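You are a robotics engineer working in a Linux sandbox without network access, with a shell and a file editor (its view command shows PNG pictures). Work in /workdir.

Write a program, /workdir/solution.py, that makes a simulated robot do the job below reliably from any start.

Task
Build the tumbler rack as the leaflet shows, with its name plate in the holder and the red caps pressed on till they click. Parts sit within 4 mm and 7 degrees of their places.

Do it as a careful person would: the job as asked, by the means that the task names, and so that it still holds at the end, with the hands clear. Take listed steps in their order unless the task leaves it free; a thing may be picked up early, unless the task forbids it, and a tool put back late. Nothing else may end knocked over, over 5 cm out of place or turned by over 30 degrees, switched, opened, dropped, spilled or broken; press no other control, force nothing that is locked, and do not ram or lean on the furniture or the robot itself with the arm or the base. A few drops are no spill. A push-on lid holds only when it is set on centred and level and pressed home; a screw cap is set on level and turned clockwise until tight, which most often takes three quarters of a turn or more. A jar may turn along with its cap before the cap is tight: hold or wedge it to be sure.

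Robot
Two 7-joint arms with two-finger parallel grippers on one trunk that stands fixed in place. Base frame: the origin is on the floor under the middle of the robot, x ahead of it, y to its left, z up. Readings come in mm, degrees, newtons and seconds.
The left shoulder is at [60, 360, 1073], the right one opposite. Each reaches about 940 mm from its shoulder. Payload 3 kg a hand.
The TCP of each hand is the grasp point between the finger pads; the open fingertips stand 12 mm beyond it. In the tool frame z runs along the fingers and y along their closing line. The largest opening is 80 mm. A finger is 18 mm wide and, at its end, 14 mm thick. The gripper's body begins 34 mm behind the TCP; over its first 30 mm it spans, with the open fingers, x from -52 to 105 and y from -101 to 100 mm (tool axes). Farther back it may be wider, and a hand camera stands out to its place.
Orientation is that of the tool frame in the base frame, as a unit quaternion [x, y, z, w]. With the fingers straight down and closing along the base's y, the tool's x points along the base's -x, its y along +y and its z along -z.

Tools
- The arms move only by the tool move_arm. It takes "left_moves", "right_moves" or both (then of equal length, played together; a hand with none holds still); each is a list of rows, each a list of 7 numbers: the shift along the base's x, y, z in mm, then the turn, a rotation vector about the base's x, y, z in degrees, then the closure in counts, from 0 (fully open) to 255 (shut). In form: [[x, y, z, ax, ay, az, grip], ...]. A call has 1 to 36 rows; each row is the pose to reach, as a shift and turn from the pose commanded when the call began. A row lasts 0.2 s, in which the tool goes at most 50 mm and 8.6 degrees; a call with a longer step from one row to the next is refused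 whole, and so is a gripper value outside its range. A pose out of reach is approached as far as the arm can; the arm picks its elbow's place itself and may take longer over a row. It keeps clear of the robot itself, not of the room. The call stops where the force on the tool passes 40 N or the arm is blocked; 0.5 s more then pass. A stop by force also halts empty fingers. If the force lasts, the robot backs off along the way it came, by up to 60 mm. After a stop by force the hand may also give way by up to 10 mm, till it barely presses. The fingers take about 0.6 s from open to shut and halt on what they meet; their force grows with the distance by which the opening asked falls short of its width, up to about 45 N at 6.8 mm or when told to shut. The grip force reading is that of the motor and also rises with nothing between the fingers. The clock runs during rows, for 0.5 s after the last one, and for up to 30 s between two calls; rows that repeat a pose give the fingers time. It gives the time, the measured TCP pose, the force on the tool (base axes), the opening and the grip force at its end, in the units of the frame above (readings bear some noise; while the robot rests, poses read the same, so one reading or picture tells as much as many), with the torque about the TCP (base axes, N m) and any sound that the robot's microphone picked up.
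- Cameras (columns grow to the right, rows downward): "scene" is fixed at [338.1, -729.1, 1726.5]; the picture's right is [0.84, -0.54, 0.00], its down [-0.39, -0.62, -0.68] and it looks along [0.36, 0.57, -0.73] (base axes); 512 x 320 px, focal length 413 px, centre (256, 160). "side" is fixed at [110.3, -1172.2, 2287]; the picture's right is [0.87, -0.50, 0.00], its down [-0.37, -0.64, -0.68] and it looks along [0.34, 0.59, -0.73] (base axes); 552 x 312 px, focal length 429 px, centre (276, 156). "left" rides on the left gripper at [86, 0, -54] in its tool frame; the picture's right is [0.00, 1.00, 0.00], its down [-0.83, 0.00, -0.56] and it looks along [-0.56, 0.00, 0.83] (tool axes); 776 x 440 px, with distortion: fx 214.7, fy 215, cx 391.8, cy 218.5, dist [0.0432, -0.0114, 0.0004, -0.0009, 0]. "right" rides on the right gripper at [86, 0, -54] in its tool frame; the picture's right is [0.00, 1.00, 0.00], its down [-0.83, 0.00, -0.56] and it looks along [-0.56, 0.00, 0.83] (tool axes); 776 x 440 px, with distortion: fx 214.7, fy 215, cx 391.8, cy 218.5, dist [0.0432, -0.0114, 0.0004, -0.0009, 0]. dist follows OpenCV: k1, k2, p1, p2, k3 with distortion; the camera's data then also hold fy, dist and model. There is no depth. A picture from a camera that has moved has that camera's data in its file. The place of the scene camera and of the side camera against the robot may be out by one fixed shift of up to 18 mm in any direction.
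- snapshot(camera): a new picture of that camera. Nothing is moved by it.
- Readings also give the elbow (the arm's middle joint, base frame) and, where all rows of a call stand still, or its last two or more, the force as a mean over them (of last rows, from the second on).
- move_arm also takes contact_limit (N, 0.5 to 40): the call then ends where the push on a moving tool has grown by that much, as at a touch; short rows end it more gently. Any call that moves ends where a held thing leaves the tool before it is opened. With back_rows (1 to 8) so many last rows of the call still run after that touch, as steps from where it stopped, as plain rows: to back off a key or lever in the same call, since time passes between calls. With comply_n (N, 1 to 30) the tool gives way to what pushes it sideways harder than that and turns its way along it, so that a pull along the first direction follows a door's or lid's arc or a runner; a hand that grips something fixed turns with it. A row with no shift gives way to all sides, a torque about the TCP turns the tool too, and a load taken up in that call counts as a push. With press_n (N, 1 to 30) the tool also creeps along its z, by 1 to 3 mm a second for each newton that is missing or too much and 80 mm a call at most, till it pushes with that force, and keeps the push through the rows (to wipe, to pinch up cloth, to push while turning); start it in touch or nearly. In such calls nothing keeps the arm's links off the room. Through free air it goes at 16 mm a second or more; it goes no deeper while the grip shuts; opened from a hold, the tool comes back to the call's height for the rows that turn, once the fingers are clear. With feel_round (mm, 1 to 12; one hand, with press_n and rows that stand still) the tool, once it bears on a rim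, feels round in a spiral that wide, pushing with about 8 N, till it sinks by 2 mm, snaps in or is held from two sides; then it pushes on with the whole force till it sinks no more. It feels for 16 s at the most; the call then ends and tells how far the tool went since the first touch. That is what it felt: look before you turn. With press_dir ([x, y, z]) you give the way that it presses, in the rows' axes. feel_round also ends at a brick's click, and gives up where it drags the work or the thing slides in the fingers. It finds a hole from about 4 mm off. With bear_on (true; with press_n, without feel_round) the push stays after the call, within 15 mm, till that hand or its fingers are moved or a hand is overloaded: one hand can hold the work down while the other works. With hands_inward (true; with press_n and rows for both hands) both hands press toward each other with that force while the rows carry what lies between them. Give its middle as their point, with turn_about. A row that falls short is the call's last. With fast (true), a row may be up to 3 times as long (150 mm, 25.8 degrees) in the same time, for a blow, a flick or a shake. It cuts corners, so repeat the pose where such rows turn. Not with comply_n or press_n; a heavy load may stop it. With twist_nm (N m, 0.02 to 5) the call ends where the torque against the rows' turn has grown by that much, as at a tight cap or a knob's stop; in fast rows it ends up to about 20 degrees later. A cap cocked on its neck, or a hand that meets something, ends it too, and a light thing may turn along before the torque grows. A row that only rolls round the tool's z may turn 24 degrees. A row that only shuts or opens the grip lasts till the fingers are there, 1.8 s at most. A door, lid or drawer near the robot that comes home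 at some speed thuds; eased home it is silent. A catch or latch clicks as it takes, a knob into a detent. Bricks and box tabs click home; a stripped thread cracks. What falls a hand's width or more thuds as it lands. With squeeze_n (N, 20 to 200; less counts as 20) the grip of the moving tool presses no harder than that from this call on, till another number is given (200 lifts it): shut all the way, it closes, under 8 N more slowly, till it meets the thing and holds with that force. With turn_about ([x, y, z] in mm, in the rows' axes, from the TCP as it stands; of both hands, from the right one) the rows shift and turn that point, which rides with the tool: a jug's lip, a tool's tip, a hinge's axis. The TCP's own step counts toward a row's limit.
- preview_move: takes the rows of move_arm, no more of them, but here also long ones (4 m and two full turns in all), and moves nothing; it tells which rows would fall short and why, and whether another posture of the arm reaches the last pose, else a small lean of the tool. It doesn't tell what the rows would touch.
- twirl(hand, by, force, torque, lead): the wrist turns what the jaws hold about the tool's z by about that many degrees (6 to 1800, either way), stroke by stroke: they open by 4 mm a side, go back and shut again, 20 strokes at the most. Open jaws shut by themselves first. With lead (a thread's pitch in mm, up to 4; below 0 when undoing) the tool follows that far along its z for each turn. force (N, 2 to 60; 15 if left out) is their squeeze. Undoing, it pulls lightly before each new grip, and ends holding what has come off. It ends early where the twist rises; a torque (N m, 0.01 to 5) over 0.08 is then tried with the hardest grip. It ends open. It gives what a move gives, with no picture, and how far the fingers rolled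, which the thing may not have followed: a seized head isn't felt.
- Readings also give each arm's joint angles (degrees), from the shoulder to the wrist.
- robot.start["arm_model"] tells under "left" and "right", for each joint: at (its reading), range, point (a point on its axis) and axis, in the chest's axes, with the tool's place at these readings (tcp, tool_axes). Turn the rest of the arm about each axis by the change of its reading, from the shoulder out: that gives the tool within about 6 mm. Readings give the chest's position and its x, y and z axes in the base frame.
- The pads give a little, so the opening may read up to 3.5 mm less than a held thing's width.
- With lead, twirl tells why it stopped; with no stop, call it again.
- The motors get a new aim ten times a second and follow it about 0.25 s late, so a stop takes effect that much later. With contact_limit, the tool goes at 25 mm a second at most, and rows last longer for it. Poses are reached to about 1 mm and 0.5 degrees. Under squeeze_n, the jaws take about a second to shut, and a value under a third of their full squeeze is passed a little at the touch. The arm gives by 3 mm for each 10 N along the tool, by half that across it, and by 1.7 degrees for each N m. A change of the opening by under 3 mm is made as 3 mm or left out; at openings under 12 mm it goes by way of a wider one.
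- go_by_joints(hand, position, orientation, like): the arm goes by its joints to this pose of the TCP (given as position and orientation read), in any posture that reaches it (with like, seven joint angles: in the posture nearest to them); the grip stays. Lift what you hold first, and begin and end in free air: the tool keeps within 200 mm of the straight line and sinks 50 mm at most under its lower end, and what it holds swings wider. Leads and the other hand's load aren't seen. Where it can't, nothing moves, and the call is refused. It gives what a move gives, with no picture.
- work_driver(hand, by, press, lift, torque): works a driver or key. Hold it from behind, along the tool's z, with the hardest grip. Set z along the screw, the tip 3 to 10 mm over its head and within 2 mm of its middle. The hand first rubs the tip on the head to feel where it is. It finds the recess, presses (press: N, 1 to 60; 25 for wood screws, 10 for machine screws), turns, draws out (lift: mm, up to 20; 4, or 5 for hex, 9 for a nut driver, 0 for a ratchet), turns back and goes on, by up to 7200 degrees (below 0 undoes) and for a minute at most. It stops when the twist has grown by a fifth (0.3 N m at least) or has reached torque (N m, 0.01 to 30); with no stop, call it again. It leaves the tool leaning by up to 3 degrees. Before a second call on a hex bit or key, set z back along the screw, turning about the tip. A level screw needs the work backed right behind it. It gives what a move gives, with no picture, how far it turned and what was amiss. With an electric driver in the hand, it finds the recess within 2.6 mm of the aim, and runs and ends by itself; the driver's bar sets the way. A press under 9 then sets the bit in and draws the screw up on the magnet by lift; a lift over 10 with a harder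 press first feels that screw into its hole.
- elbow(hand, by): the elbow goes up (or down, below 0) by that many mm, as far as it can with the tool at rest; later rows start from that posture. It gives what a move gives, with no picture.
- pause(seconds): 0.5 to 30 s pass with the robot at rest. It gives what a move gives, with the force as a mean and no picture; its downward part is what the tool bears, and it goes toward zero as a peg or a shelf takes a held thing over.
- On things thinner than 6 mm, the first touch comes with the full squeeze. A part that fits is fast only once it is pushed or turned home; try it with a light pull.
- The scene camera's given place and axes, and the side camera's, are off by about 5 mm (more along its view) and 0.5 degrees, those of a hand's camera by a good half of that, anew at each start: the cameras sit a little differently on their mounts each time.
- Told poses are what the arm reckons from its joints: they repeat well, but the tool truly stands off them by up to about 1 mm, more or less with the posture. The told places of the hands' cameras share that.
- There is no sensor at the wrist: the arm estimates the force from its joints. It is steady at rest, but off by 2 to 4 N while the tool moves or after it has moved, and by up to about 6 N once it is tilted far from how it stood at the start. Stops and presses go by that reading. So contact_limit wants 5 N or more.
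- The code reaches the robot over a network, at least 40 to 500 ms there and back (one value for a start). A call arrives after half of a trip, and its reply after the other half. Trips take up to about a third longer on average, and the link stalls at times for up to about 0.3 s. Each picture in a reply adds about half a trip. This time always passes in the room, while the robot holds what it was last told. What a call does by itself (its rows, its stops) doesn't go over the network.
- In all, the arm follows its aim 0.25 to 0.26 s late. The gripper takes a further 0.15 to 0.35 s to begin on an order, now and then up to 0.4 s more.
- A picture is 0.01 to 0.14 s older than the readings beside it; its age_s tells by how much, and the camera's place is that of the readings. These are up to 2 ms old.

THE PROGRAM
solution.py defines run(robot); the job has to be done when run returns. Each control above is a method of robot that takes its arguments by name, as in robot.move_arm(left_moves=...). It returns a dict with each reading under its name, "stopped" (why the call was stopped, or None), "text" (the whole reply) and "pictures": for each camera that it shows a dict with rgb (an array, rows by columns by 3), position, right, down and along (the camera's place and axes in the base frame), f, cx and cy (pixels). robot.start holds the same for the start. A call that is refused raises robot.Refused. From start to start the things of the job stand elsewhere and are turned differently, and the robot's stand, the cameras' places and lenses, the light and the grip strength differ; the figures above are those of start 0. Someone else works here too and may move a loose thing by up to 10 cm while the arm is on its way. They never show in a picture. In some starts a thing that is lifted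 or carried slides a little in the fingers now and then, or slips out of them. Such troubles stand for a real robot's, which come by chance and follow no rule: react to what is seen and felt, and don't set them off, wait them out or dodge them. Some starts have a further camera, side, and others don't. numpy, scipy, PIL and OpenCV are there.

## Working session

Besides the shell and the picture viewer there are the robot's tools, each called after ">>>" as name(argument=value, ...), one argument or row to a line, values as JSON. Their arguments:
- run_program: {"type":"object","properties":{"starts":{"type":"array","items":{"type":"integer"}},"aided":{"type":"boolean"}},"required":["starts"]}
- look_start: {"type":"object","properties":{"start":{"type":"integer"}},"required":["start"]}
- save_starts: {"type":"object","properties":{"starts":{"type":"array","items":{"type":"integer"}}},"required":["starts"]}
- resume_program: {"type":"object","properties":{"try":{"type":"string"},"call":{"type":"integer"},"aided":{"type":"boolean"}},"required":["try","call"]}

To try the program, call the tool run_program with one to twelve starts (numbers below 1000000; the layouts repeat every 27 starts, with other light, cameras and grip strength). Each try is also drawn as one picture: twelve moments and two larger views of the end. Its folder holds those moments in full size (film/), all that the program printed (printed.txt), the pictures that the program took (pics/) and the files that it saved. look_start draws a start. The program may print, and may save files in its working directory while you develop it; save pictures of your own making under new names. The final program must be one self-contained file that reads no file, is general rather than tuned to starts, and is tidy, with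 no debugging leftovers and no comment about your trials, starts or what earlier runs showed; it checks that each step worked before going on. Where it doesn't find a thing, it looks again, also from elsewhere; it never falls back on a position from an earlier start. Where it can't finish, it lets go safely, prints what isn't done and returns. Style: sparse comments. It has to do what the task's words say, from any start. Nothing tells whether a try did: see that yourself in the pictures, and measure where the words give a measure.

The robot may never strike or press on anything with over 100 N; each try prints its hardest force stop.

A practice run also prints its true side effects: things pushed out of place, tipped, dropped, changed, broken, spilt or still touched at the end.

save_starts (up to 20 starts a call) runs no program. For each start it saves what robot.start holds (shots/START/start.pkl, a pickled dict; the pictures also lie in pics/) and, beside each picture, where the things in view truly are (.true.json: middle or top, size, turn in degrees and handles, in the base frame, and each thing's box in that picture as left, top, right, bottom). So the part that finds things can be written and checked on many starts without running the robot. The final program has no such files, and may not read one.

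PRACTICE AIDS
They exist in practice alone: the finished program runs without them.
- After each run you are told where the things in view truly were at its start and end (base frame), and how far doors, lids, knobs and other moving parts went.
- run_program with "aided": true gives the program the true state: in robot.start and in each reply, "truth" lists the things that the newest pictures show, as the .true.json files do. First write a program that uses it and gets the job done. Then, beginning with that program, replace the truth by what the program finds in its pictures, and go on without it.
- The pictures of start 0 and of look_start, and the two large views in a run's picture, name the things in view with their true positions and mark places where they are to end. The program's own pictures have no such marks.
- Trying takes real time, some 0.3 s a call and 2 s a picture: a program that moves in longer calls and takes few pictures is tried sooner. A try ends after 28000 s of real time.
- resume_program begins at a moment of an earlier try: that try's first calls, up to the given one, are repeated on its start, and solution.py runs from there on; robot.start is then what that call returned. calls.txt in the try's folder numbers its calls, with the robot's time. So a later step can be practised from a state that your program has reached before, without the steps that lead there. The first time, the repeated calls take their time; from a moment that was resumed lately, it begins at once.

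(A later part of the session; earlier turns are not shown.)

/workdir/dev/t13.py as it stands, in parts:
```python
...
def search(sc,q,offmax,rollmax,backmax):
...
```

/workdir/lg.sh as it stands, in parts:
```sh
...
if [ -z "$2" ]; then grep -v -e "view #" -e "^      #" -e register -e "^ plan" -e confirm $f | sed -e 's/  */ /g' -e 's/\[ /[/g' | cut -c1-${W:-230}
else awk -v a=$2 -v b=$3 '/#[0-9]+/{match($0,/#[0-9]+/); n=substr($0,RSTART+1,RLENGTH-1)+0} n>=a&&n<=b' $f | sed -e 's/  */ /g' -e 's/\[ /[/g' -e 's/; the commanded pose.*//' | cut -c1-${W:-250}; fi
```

View /workdir/v/a.png

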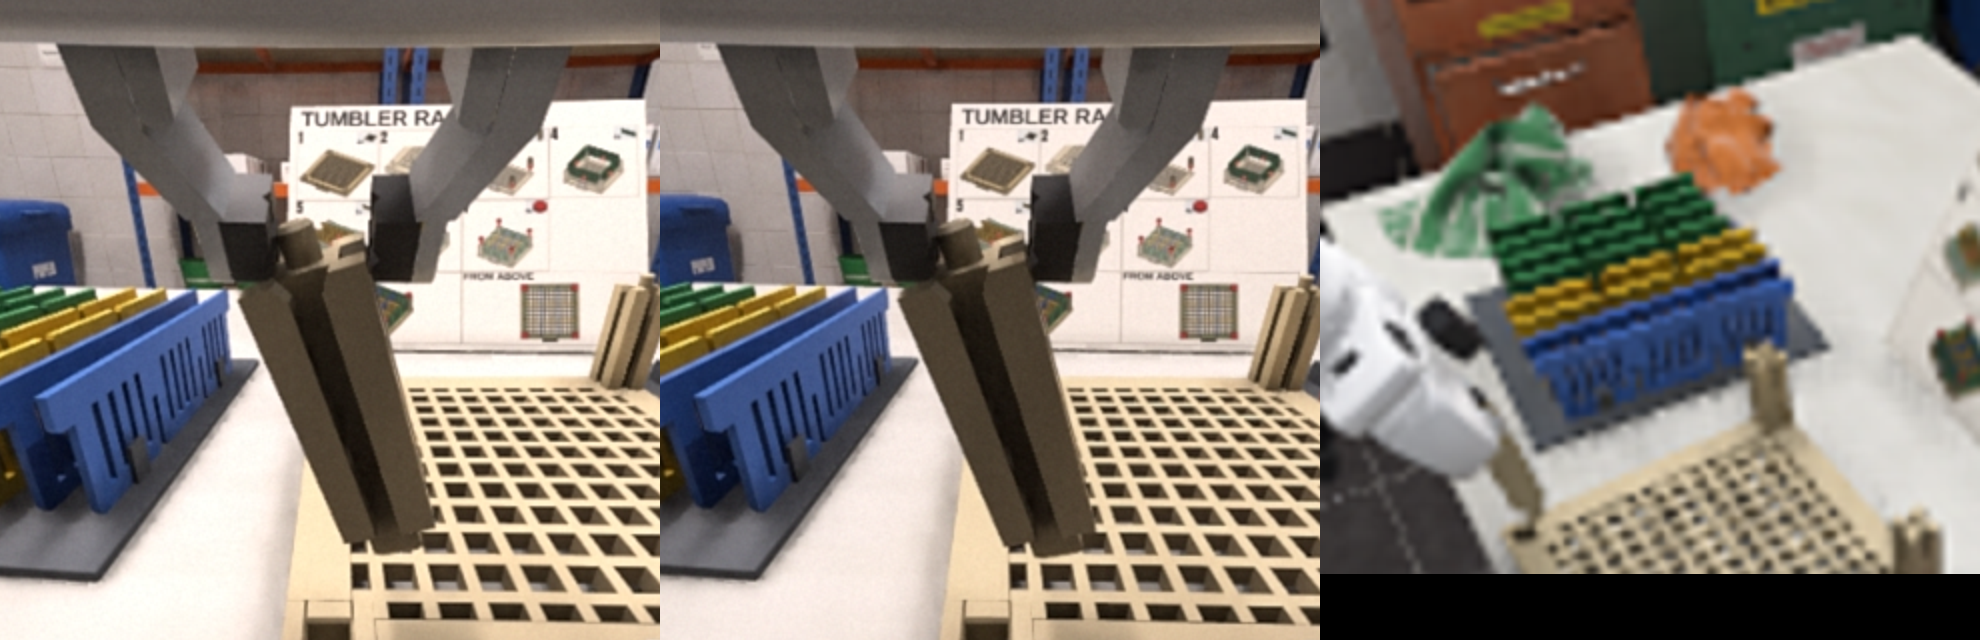

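```bash
cd /workdir/dev && cat > t66.py <<'E'
import glob,re,collections,numpy as np
held=collections.defaultdict(list)
for f in sorted(glob.glob('/workdir/runs/0[23]*/log.txt')):
    L=open(f).read().split('\n'); run=f.split('/')[3]; name=None
    for i,l in enumerate(L):
        m=re.match(r'PLAN (\w+ \w+)',l)
        if m: name=m[1]
        if l.startswith('  held'): held[name].append((float(l.split()[1]),run))
for k,v in held.items():
    print(k,len(v),np.percentile([x[0] for x in v],[1,5,50]).round(2),[x for x in sorted(v) if x[0]<0.47][:14])
print()
for f in sorted(glob.glob('/workdir/runs/0[123]*/log.txt')):
    L=open(f).read().split('\n'); run=f.split('/')[3]
    for i,l in enumerate(L):
        m=re.match(r'SETBACK the (.*) slipped out',l)
        if m and not [x for x in L[i-3:i] if x.startswith('DROP')]:
            nxt=[x for x in L[i:] if 'found '+m[1] in x][:1]
            row=re.search(r'stopped in row (\d+)',L[i-1])
            print(run,m[1],re.sub(' +',' ',L[i-1][:L[i-1].find(' F ')])[:86],row and row[1],'->',re.sub(' +',' ',nxt[0][nxt[0].find('['):])[:45] if nxt else None)
E
python3 t66.py
```

```text
name plate 83 [0.63 0.68 0.79] []
corner post 246 [0.26 0.62 0.77] [(0.22, '035_start223'), (0.25, '035_start223'), (0.26, '035_start223'), (0.26, '035_start223'), (0.26, '035_start223'), (0.3, '032_start0'), (0.3, '035_start223'), (0.31, '032_start0'), (0.34, '032_start0'), (0.36, '028_start2')]
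rack wall 209 [0.29 0.7  0.79] [(0.28, '032_start17'), (0.29, '032_start17'), (0.29, '032_start17'), (0.31, '032_start17'), (0.37, '028_start2')]
lower divider 91 [0.53 0.71 0.8 ] []
upper divider 83 [0.33 0.58 0.83] [(0.31, '033_start16'), (0.33, '033_start16')]
post cap 208 [0.45 0.55 0.82] [(0.0, '033_start16'), (0.3, '033_start16'), (0.45, '033_start16'), (0.45, '033_start16')]

018_start19 corner post  #78 t130 r 22 [830.4 -62.2 875.7] [ 1. -20. 4.] err [ 17.4 -325.5 57.1 -0.1 -0.1 71.4 4 -> [ 863.5 -390. 754.3] yaw -99.7 tilt 90.0 0.75
022_start32 rack wall  #172 t273 l 3 [780.6 371.2 845.8] [0. 0. 1.] err [-0.1 0.6 -0.3 0. 0.3 0. ] 3 -> [780.6 371.4 749.2] yaw 1.1 tilt 0.0 0.83 689
023_start39 name plate  #37 t82 r 15 [559.6 34.2 827.7] [-0. -0. 95.] err [ 66.9 -144.4 -1.7 -0.2 0.1 -3. ] 8 -> [ 636.3 -134.3 750.9] yaw -86.4 tilt 89.9 0.7
023_start39 name plate  #67 t161 r 24 [ 680.5 -163.8 1030.1] [ 90. 0. -20.] err [ -15.2 26. -182. -55.5 -77.5 7 -> [ 630.4 -128.9 751. ] yaw 80.7 tilt 89.8 0.82
023_start39 name plate  #332 t655 l 18 [ 540. 430. 1010.] [ 0. -0. 0.] err [ 107.9 -334.1 16. -63.7 -32.8 -46 4 -> [ 728.3 -207.8 750.5] yaw 94.8 tilt 89.8 0.75
023_start52 post cap  #320 t500 r 16 [ 819.5 -130.8 889.7] [ 7. -7. 42.] err [ -13.6 -140.5 -96.6 0.1 0.1 1 6 -> [ 792. -324.4 748.1] yaw -21.4 tilt 0.1 0.91 
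027_start64 post cap  #340 t544 r 32 [584. 120.4 888.2] [ 0. -0. 89.] err [ 121. -348.1 -97. -0. -0. 2.1] 13 -> [ 722.9 -288.2 748.3] yaw -1.8 tilt 0.0 0.84 
028_start16 name plate  #30 t73 r 14 [561.7 4.6 827.9] [-0. -0. -1.] err [ 46. -107. -1.3 -0.3 -0. 0.6] 8 -> [590.8 10.8 739.3] yaw -90.2 tilt 90.4 0.68 2
028_start16 lower divider  #369 t769 r 20 [ 649.7 51.7 1059.3] [ 3. -46. -4.] err [-0.6 8.2 -3.6 -5.9 -3.5 2.9] 19 -> [716.8 4.9 805.2] yaw -104.2 tilt 86.1 0.79 8
028_start18 lower divider  #324 t564 l 3 [603. 327.2 788. ] [ -1. -14. -6.] err [ 0.1 1.1 0. 0.1 -0.2 0.2] 3 -> [685.5 356.7 773.5] yaw 172.4 tilt 90.7 0.88 
028_start2 corner post  #85 t154 r 25 [580. 120.7 867.5] [ 36. -35. 46.] err [ 197.7 -288.1 -5.5 -4.4 8.1 -45 10 -> [ 825.7 -240.6 762.1] yaw 28.4 tilt 90.0 0.77
028_start2 rack wall  #176 t306 l 11 [766.6 359.3 914. ] [ 0. -0. -40.] err [ 0. -0.3 12. -0.1 0. 34.9] 4 -> [794.1 356.6 770.4] yaw 174.9 tilt 27.6 0.85 
029_start1 rack wall  #216 t478 l 3 [757.8 382.3 845.8] [-0. 0. -0.] err [-0.2 -0.5 0.3 -0.2 0.1 0.1] 3 -> [773.5 381.4 749.1] yaw -0.1 tilt 0.1 0.79 71
029_start1 rack wall  #254 t548 l 3 [775.4 444.1 846.2] [-1. 0. -0.] err [ 0.1 0.7 -0.4 -0. 0.1 -0. ] 3 -> [775.6 443.8 748.9] yaw -0.2 tilt 0.1 0.73 55
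029_start12 post cap  #431 t752 r 19 [584.7 -75.6 891.7] [19. -5. 76.] err [ 72.7 -46.2 -25.3 0.1 -0.1 -0.2 14 -> [ 659.5 -142.9 762.8] yaw 1.4 tilt 82.1 0.89 
029_start15 lower divider  #251 t399 l 16 [741.7 6.5 932.7] [ 0. 0. -87.] err [ 10.7 128.9 -5. -0.3 0.1 19.2] 9 -> [754.2 151.9 845.6] yaw -38.1 tilt 88.1 0.82 
033_start16 rack wall  #181 t344 l 3 [775.4 411.7 845.5] [ 0. 0. -0.] err [ 0.3 0.1 0.2 0.1 -0. -0.2] 3 -> [775.9 411.1 748.6] yaw -0.2 tilt 0.0 0.84 55
033_start16 lower divider  #244 t455 l 14 [736.9 2.6 932.1] [ -0. -0. -89.] err [ 14.3 106.2 -4.1 0.4 -0.1 20.1] 8 -> [854.4 229.7 828.9] yaw -36.7 tilt 90.0 0.85 
033_start16 post cap  #737 t1487 r 31 [578.1 119.2 890.8] [-19. -6. 106.] err [ 51.8 -231.9 -10. -0.3 -0.1  21 -> [ 636.6 -153.7 747.8] yaw -1.8 tilt 25.2 0.83
033_start2 rack wall  #203 t350 l 3 [738.2 267. 867.2] [ 5. -2. -26.] err [ -0.3 -0.2 -10.5 0. -0.2 -0. ] 2 -> [764.5 319.1 830.2] yaw -24.1 tilt 89.9 0.80 
033_start20 lower divider  #240 t385 l 3 [776. 369.3 843.9] [0. 0. 0.] err [-0.3 0.1 0.2 0.1 -0.2 0.2] 3 -> [774.8 368.7 747.7] yaw -0.1 tilt 0.5 0.70 84
033_start23 rack wall  #183 t325 l 3 [780.7 309.1 845.8] [ 1. 0. -0.] err [-0.4 0. -0.2 0.2 -0.1 -0. ] 3 -> [780.8 310.1 748.8] yaw -0.1 tilt 0.2 0.81 52
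035_start449 corner post  #111 t179 r 22 [ 549.7 -108.2 867.8] [50. -1. 88.] err [ 327. -178. -2.7 -8.1 2.9 -77 4 -> [ 940.3 -284.8 767.3] yaw -85.4 tilt 86.1 0.7
035_start508 corner post  #115 t221 r 22 [ 573.4 -129.5 868.1] [ 28. -29. 44.] err [ 30.7 -33.9 -1. -1.1 1.6 -6 18 -> [1018.4 -38.7 780.3] yaw -167.0 tilt 79.4 0.5
035_start565 lower divider  #239 t416 l 3 [786.3 285.5 844. ] [-0. 0. -4.] err [ 0.2 0.1 0. -0.1 -0. -0.1] 3 -> [786.2 285.2 748.1] yaw -4.3 tilt 0.1 0.84 72
035_start595 rack wall  #206 t370 l 10 [775.4 443.8 913.6] [ 0. 0. -35.] err [ -0.2 0.3 -51.9 -0.1 0. 23. ] 4 -> [775.6 443.7 749. ] yaw -0.0 tilt 0.0 0.73 54
035_start654 corner post  #86 t154 r 26 [583.9 113.1 867.4] [40. 1. 92.] err [ 7.2 -9.8 -0.5 -0.7 0.4 -1.7] 24 -> [644.9 60.2 778.4] yaw 39.1 tilt 90.1 0.88 39
035_start654 lower divider  #229 t405 l 3 [775.1 238.4 844.4] [-0. 0. -0.] err [ 0.6 -0.1 0.1 0. -0.1 -0.1] 3 -> [775.3 238.1 748.2] yaw -0.0 tilt 0.1 0.74 83
```

```bash
cd /workdir && F='s/  */ /g;s/\[ /[/g;s/; the commanded pose.*//;s/ q \[[^]]*\]//'; for r in 449 537; do echo == $r; grep -B2 -A1 -E "passed|40 N|overload" runs/035_start$r/log.txt | sed -e "$F" | cut -c1-300; done; echo == 537; sed -n '/^floor off/,/^PLAN/p' runs/035_start537/log.txt | sed -e "$F" | cut -c1-200 | grep -v view; echo == 595; sed -n '/^floor off/,/^PLAN/p' runs/035_start595/log.txt | sed -e "$F" | cut -c1-220| grep -v view
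```

```text
== 449
 view #17 left
 register left 0.76 0.62 386 [0.1 0.3 -0.6 -0. 0. -0. ]
 #18 t47 l 10 [628.4 5.2 776.3] [0. -0. 0.] err [29.7 17.5 -0.1 0. -0.5 -1.7] F [-1.7 -0.8 2.3] M [0.07, -0.22, 0.11] gap 67.90 {'press_n': 10, 'press_dir': [0, 0, -1]} stopped in row 7 (left hand): the force on the tool passed its limit at 40 N (the readings are from after the stop)
 #19 t49 l 3 [658.1 22.7 892.8] [-0. -0. -2.] err [-0.9 0.6 -0.6 0. 0. 0. ] F [-1.8 -0.9 -2.2] M gap 67.90 
== 537
 view #24 left
 register left 0.82 0.62 350 [0.3 0. 0.2 -0.1 0.1 0.1]
 #25 t55 l 8 [646.7 -3.3 777.2] [-0. -0. -0.] err [3.1 19.3 0. -0.1 -0.1 -0.6] F [0.4 1.3 -2.6] M [-0.34, 0.08, -0.17] gap 68.10 {'press_n': 10, 'press_dir': [0, 0, -1]} stopped in row 7 (left hand): the force on the tool passed its limit at 40 N (the readings are from after the stop)
 #26 t56 l 3 [649.8 16. 893.8] [-0. -0. -1.] err [-0.8 0.3 -0.5 -0. -0. -0. ] F [0.4 2.6 -0.9] M gap 68.10 
== 537
floor off [-85.6 -24.4 0. 0. 0. 0.1]
 #13 t42 l 9 [743.2 24.5 885.9] [-0. -0. -0.] err [0.3 0.1 0.5 -0.1 0. 0.2] F [-0.9 0.5 -0.3] M gap 68.10 
 register left 0.83 0.62 657 [-0.1 -0.4 0.9 -0. 0.1 0.1]
 #15 t44 l 4 [743.1 24. 786. ] [0. -0. 0.] err [-0.3 0.2 -0.6 -0.1 -0. 0.1] F [0.1 3.1 -0.7] M gap 68.10 
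 #16 t45 l 1 [743.1 24. 772. ] [0. -0. 0.] err [-0.2 -0.3 5.2 -0.1 -0. 0.1] F [-0.7 1.3 -0.2] M [-0.15, -0.01, -0.38] gap 68.10 {'contact_limit': 6} stopped in row 1 (left hand): the force on the tool
 register left 0.79 0.46 328 [-95.9 24.7 0.2 -0.1 0. -1. ]
SETBACK the rack floor is no longer where it was 
 #18 t47 l 1 [742.9 23.7 777.2] [-0. -0. 0.] err [0. 0. 0. 0. 0. -0.] F [-2. 0.5 -1. ] M gap 80.10 
 #19 t48 l 4 [742.9 23.8 842.2] [-0. -0. 0.] err [-0.1 0.1 -0.5 -0. 0. 0. ] F [-1. 0.8 -1.9] M gap 80.10 
floor off [0. -48.8 0. 0. 0. 1. ]
 #20 t50 l 7 [647.2 49.4 886. ] [-0. -0. -1.] err [-0.4 0.7 0. -0. -0.1 0.1] F [-1.8 1.1 -1.8] M gap 68.10 
 register left 0.83 0.62 657 [-0.5 -0. 0.7 -0.1 0.1 -0.1]
 #22 t52 l 4 [646.7 49.5 786. ] [-0. -0. -1.] err [0.1 0.3 -0.4 -0. -0.1 0.1] F [-0.5 0.9 -0.2] M gap 68.10 
 #23 t53 l 1 [646.7 49.5 772. ] [-0. -0. -1.] err [0.6 -0.2 5.2 -0.1 -0.1 -0.1] F [0.5 0.8 -0.3] M [-0.04, 0.15, -0.44] gap 68.10 {'contact_limit': 6} stopped in row 1 (left hand): the force on the to
 register left 0.82 0.62 350 [0.3 0. 0.2 -0.1 0.1 0.1]
 #25 t55 l 8 [646.7 -3.3 777.2] [-0. -0. -0.] err [3.1 19.3 0. -0.1 -0.1 -0.6] F [0.4 1.3 -2.6] M [-0.34, 0.08, -0.17] gap 68.10 {'press_n': 10, 'press_dir': [0, 0, -1]} stopped in row 7 (left hand): 
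 #26 t56 l 3 [649.8 16. 893.8] [-0. -0. -1.] err [-0.8 0.3 -0.5 -0. -0. -0. ] F [0.4 2.6 -0.9] M gap 68.10 
 register left 0.84 0.62 670 [0.6 -30.8 0.7 -0.1 0.1 1.3]
floor off [0. -18.1 0. 0. 0. -0.3]
 #28 t61 l 14 [540. 430. 1010.] [0. -0. 0.] err [-0.4 -0.3 -0.1 0.2 -0.1 -0.2] F [-1.7 2.6 -1.1] M gap 68.10 
 #29 t64 r 10 [647.7 17.9 886. ] [0. -0. 0.] err [0.4 0.1 -0.3 -0.2 -0. -0.1] F [0.6 0.3 2.2] M gap 68.10 
 register right 0.86 0.62 656 [0.2 0.7 -0.2 -0. -0. -0.1]
 #31 t65 r 4 [647.8 18.6 786. ] [0. -0. 0.] err [0.6 0.5 0.6 -0.2 -0. 0. ] F [-0.9 -1. 0.7] M gap 68.10 
 #32 t67 r 1 [647.8 18.6 772. ] [0. -0. 0.] err [0.1 0.1 4.2 -0.2 -0. 0.1] F [-0.9 -0.8 1.1] M [-0.02, -0.06, 0.15] gap 68.10 {'contact_limit': 6} stopped in row 1 (right hand): the force on the tool 
 register right 0.74 0.62 367 [0.1 0.3 -0.5 -0.1 -0.1 0.1]
 #34 t68 r 4 [647.8 -3.3 776.2] [0. -0. 0.] err [0.6 2.7 -0.3 0. -0.1 0.5] F [-0.1 5.3 9.4] M [-0.58, 0.02, 0.09] gap 67.50 {'press_n': 10, 'press_dir': [0, 0, -1]} 
 #35 t70 r 3 [648.4 -0.6 892.5] [0. -0. 0.] err [-0.9 -3.1 -6.4 0.3 0.5 -0.1] F [0.5 -0.7 0.2] M gap 68.10 
 register right 0.86 0.62 655 [-1.6 1.9 -0.3 0. 0.1 2.1]
floor off [0. -1.9 0. 0. 0. -2.1]
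MARK 36 191 s real
PLAN name plate right 200.80 from [685.1 -285.3 747.9] yaw 89.9 tilt 0.0 to [543.6 -3.3 746. ] yaw 92.1 tilt 0.0 seat grasp [0. 0. 42.] (5, 21) [-0. -0. 0. 90.] [0. 0. -0. 92.] 172.44 200.48
== 595
floor off [-88.8 -2.6 0. 0. 0. 0.7]
 #13 t44 l 9 [744.6 3.1 886.1] [-0. -0. -1.] err [0.2 0.3 1. 0.1 -0. 0.1] F [1.3 0.9 -1.1] M gap 68.00 
 register left 0.85 0.62 659 [-0.3 0.1 1.1 0.1 0. 0.1]
 #15 t47 l 4 [744.3 3.2 786. ] [-0. -0. -1.] err [-0.1 0.3 -0.3 0.1 0.1 -0. ] F [1.8 -0.1 -1.8] M gap 68.00 
 #16 t49 l 1 [744.3 3.2 772. ] [-0. -0. -1.] err [-0. -0. 4.5 0. 0. 0.1] F [-0.4 1.2 0.8] M [-0.15, 0.07, 0.21] gap 68.00 {'contact_limit': 6} stopped in row 1 (left hand): the force on the tool changed by as much as was
 register left 0.76 0.52 332 [-97.1 11.8 0.2 -0. -0. -0.4]
SETBACK the rack floor is no longer where it was 
 #18 t52 l 1 [744.3 3.2 776.5] [0. -0. -1.] err [0. 0. 0.1 0. 0. -0. ] F [-0.2 1.6 0.7] M gap 80.20 
 #19 t54 l 4 [744.3 3.2 841.6] [-0. -0. -1.] err [-0.3 0.2 -0.9 0.1 0.1 0. ] F [0.4 -1.1 -1.1] M gap 80.20 
floor off [0. -14.5 0. 0. 0. 1.1]
 #20 t56 l 7 [647.2 15.3 886. ] [-0. -0. -1.] err [0.3 0.3 0.3 0. 0. -0.1] F [-0.7 0.2 0.2] M gap 68.00 
 register left 0.85 0.62 656 [0. -0.1 0.6 0.1 0.1 -0.2]
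 #22 t58 l 4 [647.2 15.3 786. ] [-0. -0. -1.] err [0.1 -0. -0.4 0. 0. 0.1] F [0.9 0.4 -1.2] M gap 68.00 
 #23 t60 l 1 [647.2 15.3 772. ] [-0. -0. -1.] err [0.2 -0.4 4.3 0. 0. 0.1] F [-0.7 -0.4 -1.3] M [0.18, 0.09, 0.1] gap 68.00 {'contact_limit': 6} stopped in row 1 (left hand): the force on the tool changed by as much as w
 register left 0.75 0.62 374 [0.4 -0.6 0.1 0. 0. -0. ]
 #25 t62 l 3 [647.2 -3.3 776.3] [0. -0. 0.] err [1.5 -0.8 0.3 0. -0.2 -0.3] F [-0.9 1.4 13.9] M [0.0, 0.4, -0.5] gap 67.60 {'press_n': 10, 'press_dir': [0, 0, -1]} 
 #26 t63 l 3 [648.7 -4.1 893.2] [-0. -0. -0.] err [-2.3 1.5 -7.2 -0. 0. 0.3] F [0.1 1.3 -0.9] M gap 68.00 
 register left 0.83 0.62 658 [0.5 -0.3 0.3 0. 0. 0. ]
floor off [0. 0.3 0. 0. 0. -0. ]
MARK 27 171 s real
PLAN name plate right 201.20 from [685.1 -285.4 748.5] yaw 90.0 tilt 0.1 to [545. -0.3 746. ] yaw 90.0 tilt 0.0 seat grasp [0. 0. 42.] (5, 21) [0. 0. -0. 90.] [0. 0. -0. 90.] 172.31 197.59
```

```bash
cd /workdir && F='s/  */ /g;s/\[ /[/g;s/; the commanded pose.*//;s/ q \[[^]]*\]//'; for r in 565 595; do echo == $r; grep -E "(found|confirm|forget|PLAN) post cap|SETBACK" runs/035_start$r/log.txt | sed -e "$F" | cut -c1-150; done; echo == 685; grep -B4 -A14 "SETBACK" runs/035_start685/log.txt | grep -v -e view -e "^      #" | sed -e "$F" | cut -c1-170
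```

```text
== 565
 found post cap [791.6 -407. 748.1] yaw -18.8 tilt 0.1 0.91 114 0.99 0 []
 found post cap [774.8 -242. 748. ] yaw -2.6 tilt 0.1 0.85 132 0.98 0 []
 found post cap [913.3 -486.8 740.2] yaw -16.9 tilt 0.1 0.86 106 0.90 0 []
 found post cap [827.5 -474.9 745.3] yaw 7.7 tilt 15.3 0.87 109 0.93 0 []
SETBACK the lower divider slipped out 
PLAN post cap right 207.14 from [791.6 -407. 748.1] yaw -18.8 tilt 0.1 to [819.5 112.5 844. ] yaw 13.5 tilt 0.0 seat grasp [0. 0. 16.8] (34, 52) [-13.
 confirm post cap 0.83 36 1.00 [-0.6 -0.4 -0.1 0. 0. 0.1]
PLAN post cap right 202.46 from [774.8 -242. 748. ] yaw -2.6 tilt 0.1 to [811.7 -123.6 844. ] yaw -1.6 tilt 0.0 seat grasp [0. 0. 15.2] (34, 52) [7. -
 confirm post cap 0.91 32 1.00 [0.4 0.6 -0.5 0.2 -0.1 -0.1]
PLAN post cap right 205.27 from [827.5 -474.9 745.3] yaw 7.7 tilt 15.3 to [582.9 119.2 844. ] yaw 28.5 tilt 0.0 seat grasp [0. 0. 16.8] (34, 52) [-17.
 confirm post cap 0.96 32 1.00 [0.1 0.2 -0.4 0.1 -0. -0. ]
PLAN post cap right 200.00 from [913.3 -486.8 740.2] yaw -16.9 tilt 0.1 to [878.3 -486.8 740.2] yaw -16.9 tilt 0.1 SHOVE grasp [-9.2 5.7 32.8] (0, 0) 
 confirm post cap 0.67 37 0.97 [-0.2 0. -0.3 -0. -0. -0. ]
 found post cap [912.1 -486.9 739.7] yaw -15.4 tilt 0.0 0.82 110 0.89 0 []
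PLAN post cap right 200.00 from [912.1 -486.9 739.7] yaw -15.4 tilt 0.0 to [877.1 -486.9 739.7] yaw -15.4 tilt 0.0 SHOVE grasp [5.8 -3.4 32.2] (0, 0) 
 confirm post cap 0.32 7 1.00 [0.3 0.8 0.1 0. 0. -0. ]
SETBACK the post cap is no longer where it was 
 found post cap [911.8 -486.7 740.2] yaw 0.9 tilt 0.1 0.86 102 0.90 0 []
PLAN post cap right 200.00 from [911.8 -486.7 740.2] yaw 0.9 tilt 0.1 to [876.8 -486.7 740.2] yaw 0.9 tilt 0.1 SHOVE grasp [-7.1 -4.7 32.2] (0, 0) [-1
 confirm post cap 0.19 4 1.00 [0.3 -0.1 -0. 0. 0. 0. ]
SETBACK the post cap is no longer where it was 
 found post cap [912.1 -487. 740.2] yaw -0.4 tilt 0.0 0.83 109 0.91 0 []
PLAN post cap right 200.00 from [912.1 -487. 740.2] yaw -0.4 tilt 0.0 to [877.1 -487. 740.2] yaw -0.4 tilt 0.0 SHOVE grasp [-3.3 5.9 31.3] (0, 0) [-12
 confirm post cap 0.72 16 1.00 [-0.4 0.6 -0.5 -0. 0. 0.1]
 found post cap [904.5 -487.4 740. ] yaw -34.9 tilt 0.1 0.89 109 0.92 0 []
PLAN post cap right 200.00 from [904.5 -487.4 740. ] yaw -34.9 tilt 0.1 to [884.5 -487.4 740. ] yaw -34.9 tilt 0.1 SHOVE grasp [-5.7 -4.2 32.8] (0, 0)
 confirm post cap 0.91 20 1.00 [-0.6 0.9 -0.2 -0. -0. -0. ]
 found post cap [905. -486.8 740.1] yaw -0.4 tilt 0.1 0.86 105 0.90 0 []
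PLAN post cap right 200.00 from [905. -486.8 740.1] yaw -0.4 tilt 0.1 to [870. -486.8 740.1] yaw -0.4 tilt 0.1 SHOVE grasp [16.4 8.3 32.8] (0, 0) [-19
 confirm post cap 0.73 37 1.00 [-0.3 0.1 -0.3 0. 0. -0. ]
 found post cap [870.8 -488.4 740.2] yaw 18.3 tilt 0.0 0.83 107 0.88 0 []
PLAN post cap right 208.11 from [870.8 -488.4 740.2] yaw 18.3 tilt 0.0 to [577.1 -117.5 844. ] yaw 13.4 tilt 0.0 seat grasp [0. 0. 16.7] (34, 52) [-29
 confirm post cap 0.69 37 0.99 [-0.3 0. -0.3 0. 0. -0. ]
== 595
 found post cap [829.6 -185. 747.9] yaw -17.2 tilt 0.0 0.88 103 0.95 0 []
 found post cap [863.6 -439.6 740.1] yaw -0.5 tilt 0.1 0.81 88 0.90 0 []
 found post cap [822.9 -381.4 747.8] yaw -17.3 tilt 0.0 0.83 111 0.96 0 []
 found post cap [920.9 -391.7 748.2] yaw -18.4 tilt 0.0 0.83 79 0.90 0 []
SETBACK the rack floor is no longer where it was 
SETBACK an arm was stopped 
SETBACK the rack wall slipped out 
PLAN post cap right 207.46 from [822.9 -381.4 747.8] yaw -17.3 tilt 0.0 to [809.2 123. 844. ] yaw 12.5 tilt 0.0 seat grasp [0. 0. 16.8] (34, 52) [-12.
 confirm post cap 0.22 35 0.19 [1.4 -4.1 -0.1 -0. 0. 0.3]
SETBACK the post cap is no longer where it was 
 found post cap [800.4 -369.2 748.5] yaw -0.2 tilt 0.1 0.90 111 0.97 0 []
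PLAN post cap right 207.24 from [800.4 -369.2 748.5] yaw -0.2 tilt 0.1 to [809.1 121.6 844. ] yaw 27.5 tilt 0.0 seat grasp [0. 0. 16.8] (34, 52) [-10.
 confirm post cap 0.85 35 1.00 [-0. -0.4 0.3 0. -0. -0.1]
PLAN post cap right 205.23 from [898.4 -378.3 748.3] yaw -17.2 tilt 0.0 to [800.3 -113.5 844. ] yaw 12.8 tilt 0.0 seat grasp [0. 0. 16.6] (34, 52) [-1
 confirm post cap 0.88 33 1.00 [1.4 -0. -0.5 -0.1 -0.2 0. ]
PLAN post cap right 206.20 from [863.6 -439.6 740.1] yaw -0.5 tilt 0.1 to [574.2 131.9 844. ] yaw 12.6 tilt 0.0 seat grasp [0. 0. 16.2] (34, 52) [-19.
 confirm post cap 0.59 12 1.00 [-0.4 0.5 -0. 0. 0. -0.1]
PLAN post cap right 207.37 from [802.6 -173.6 748. ] yaw -16.0 tilt 0.0 to [563.1 -102.6 844. ] yaw -17.5 tilt 0.0 seat grasp [0. 0. 15.2] (34, 52) [7
 confirm post cap 0.88 26 0.97 [0.6 1.4 0.2 0.1 0. -0. ]
== 685
 unwound right [-0.9, -6.6, -7.5, 135.9, -0.7, 50.1, -7.8]
 confirm rack wall 0.34 168 0.00 [-0.3 -6.7 0.3 0.2 0.1 -1.2]
SETBACK the rack wall is no longer where it was 
MARK 130 437 s real
 register left 0.91 0.62 630 [-0.1 0.7 0.5 0. 0.1 0.1]
 mat left 0.54 291 0.83 [0.6 16.8 0. -0. -0. -0.2]
 mat right 0.79 391 0.79 [-0.4 -0.1 0.1 0. 0. -0.1]
 found rack wall [771.2 315.4 748.8] yaw -2.8 tilt 0.2 0.79 570 0.81 0 []
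PLAN rack wall left 210.64 from [772.4 348.6 748.9] yaw -2.6 tilt 0.1 to [813.2 -2.8 764. ] yaw -91.2 tilt 0.0 seat grasp [-60. 0. 70.] (np.float64(6.0), 16) [-0. -10. 0.
```

```bash
cd /workdir; ls; ls src; wc -l src/*; cat mk.sh; cat final.py
```

```text
__pycache__
cfg.json
dev
final.py
lb.sh
lg.sh
mk.sh
pics
resume
rs.sh
runs
shots
solution.py
src
start0
up.py
v
00_head.py
01_dev.py
10_geom.py
20_shapes.py
30_view.py
40_find.py
50_arms.py
60_scene.py
70_plan.py
80_build.py
    29 src/00_head.py
    34 src/01_dev.py
   158 src/10_geom.py
   135 src/20_shapes.py
   164 src/30_view.py
   356 src/40_find.py
   174 src/50_arms.py
   359 src/60_scene.py
   388 src/70_plan.py
   473 src/80_build.py
  2270 total
#!/bin/sh
cd /workdir; cat src/[0-9]*.py $1 > solution.py; python3 -m py_compile solution.py
import glob,re,ast,collections
src=''.join(open(f).read() for f in sorted(glob.glob('/workdir/src/[0-9]*.py')))
src='\n'.join(l for l in src.split('\n') if not l.rstrip().endswith('# DEV')).rstrip()+'\n'
open('/workdir/solution.py','w').write(src)
tree=ast.parse(src)
assert not re.search(r'\bLOG\b|pickle|\bopen\(|DEV|\bos\.|traceback',src)
loads=collections.Counter()
for n in ast.walk(tree):
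    if isinstance(n,ast.Name) and isinstance(n.ctx,ast.Load): loads[n.id]+=1
    if isinstance(n,ast.Attribute) and isinstance(n.ctx,ast.Load): loads['.'+n.attr]+=1
for n in tree.body:
    names=[]
    if isinstance(n,(ast.FunctionDef,ast.ClassDef)): names=[n.name]
    if isinstance(n,ast.Assign): names=[x.id for t in n.targets for x in ast.walk(t) if isinstance(x,ast.Name)]
    if isinstance(n,(ast.Import,ast.ImportFrom)): names=[a.asname or a.name for a in n.names]
    for m in names:
        if not loads[m] and m!='run': print('unused global',m)
    if isinstance(n,ast.ClassDef):
        for m in n.body:
            if isinstance(m,ast.FunctionDef) and not m.name.startswith('__') and not loads['.'+m.name]: print('unused method',n.name,m.name)
for n in ast.walk(tree):
    if isinstance(n,ast.Attribute) and isinstance(n.ctx,ast.Store) and not loads['.'+n.attr]: print('unused attr',n.attr,n.lineno)
    if isinstance(n,(ast.FunctionDef,ast.Lambda)):
        used={x.id for x in ast.walk(n) if isinstance(x,ast.Name) and isinstance(x.ctx,ast.Load)}
        st={x.id for x in ast.walk(n) if isinstance(x,ast.Name) and isinstance(x.ctx,ast.Store)}|{a.arg for a in n.args.args}
        for m in st-used-{'_'}: print('unused local',getattr(n,'name','lambda'),m,n.lineno)
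L=src.split('\n'); print(len(L),'lines; longest',max(map(len,L)),'; over 125:',sum(len(l)>125 for l in L))
```

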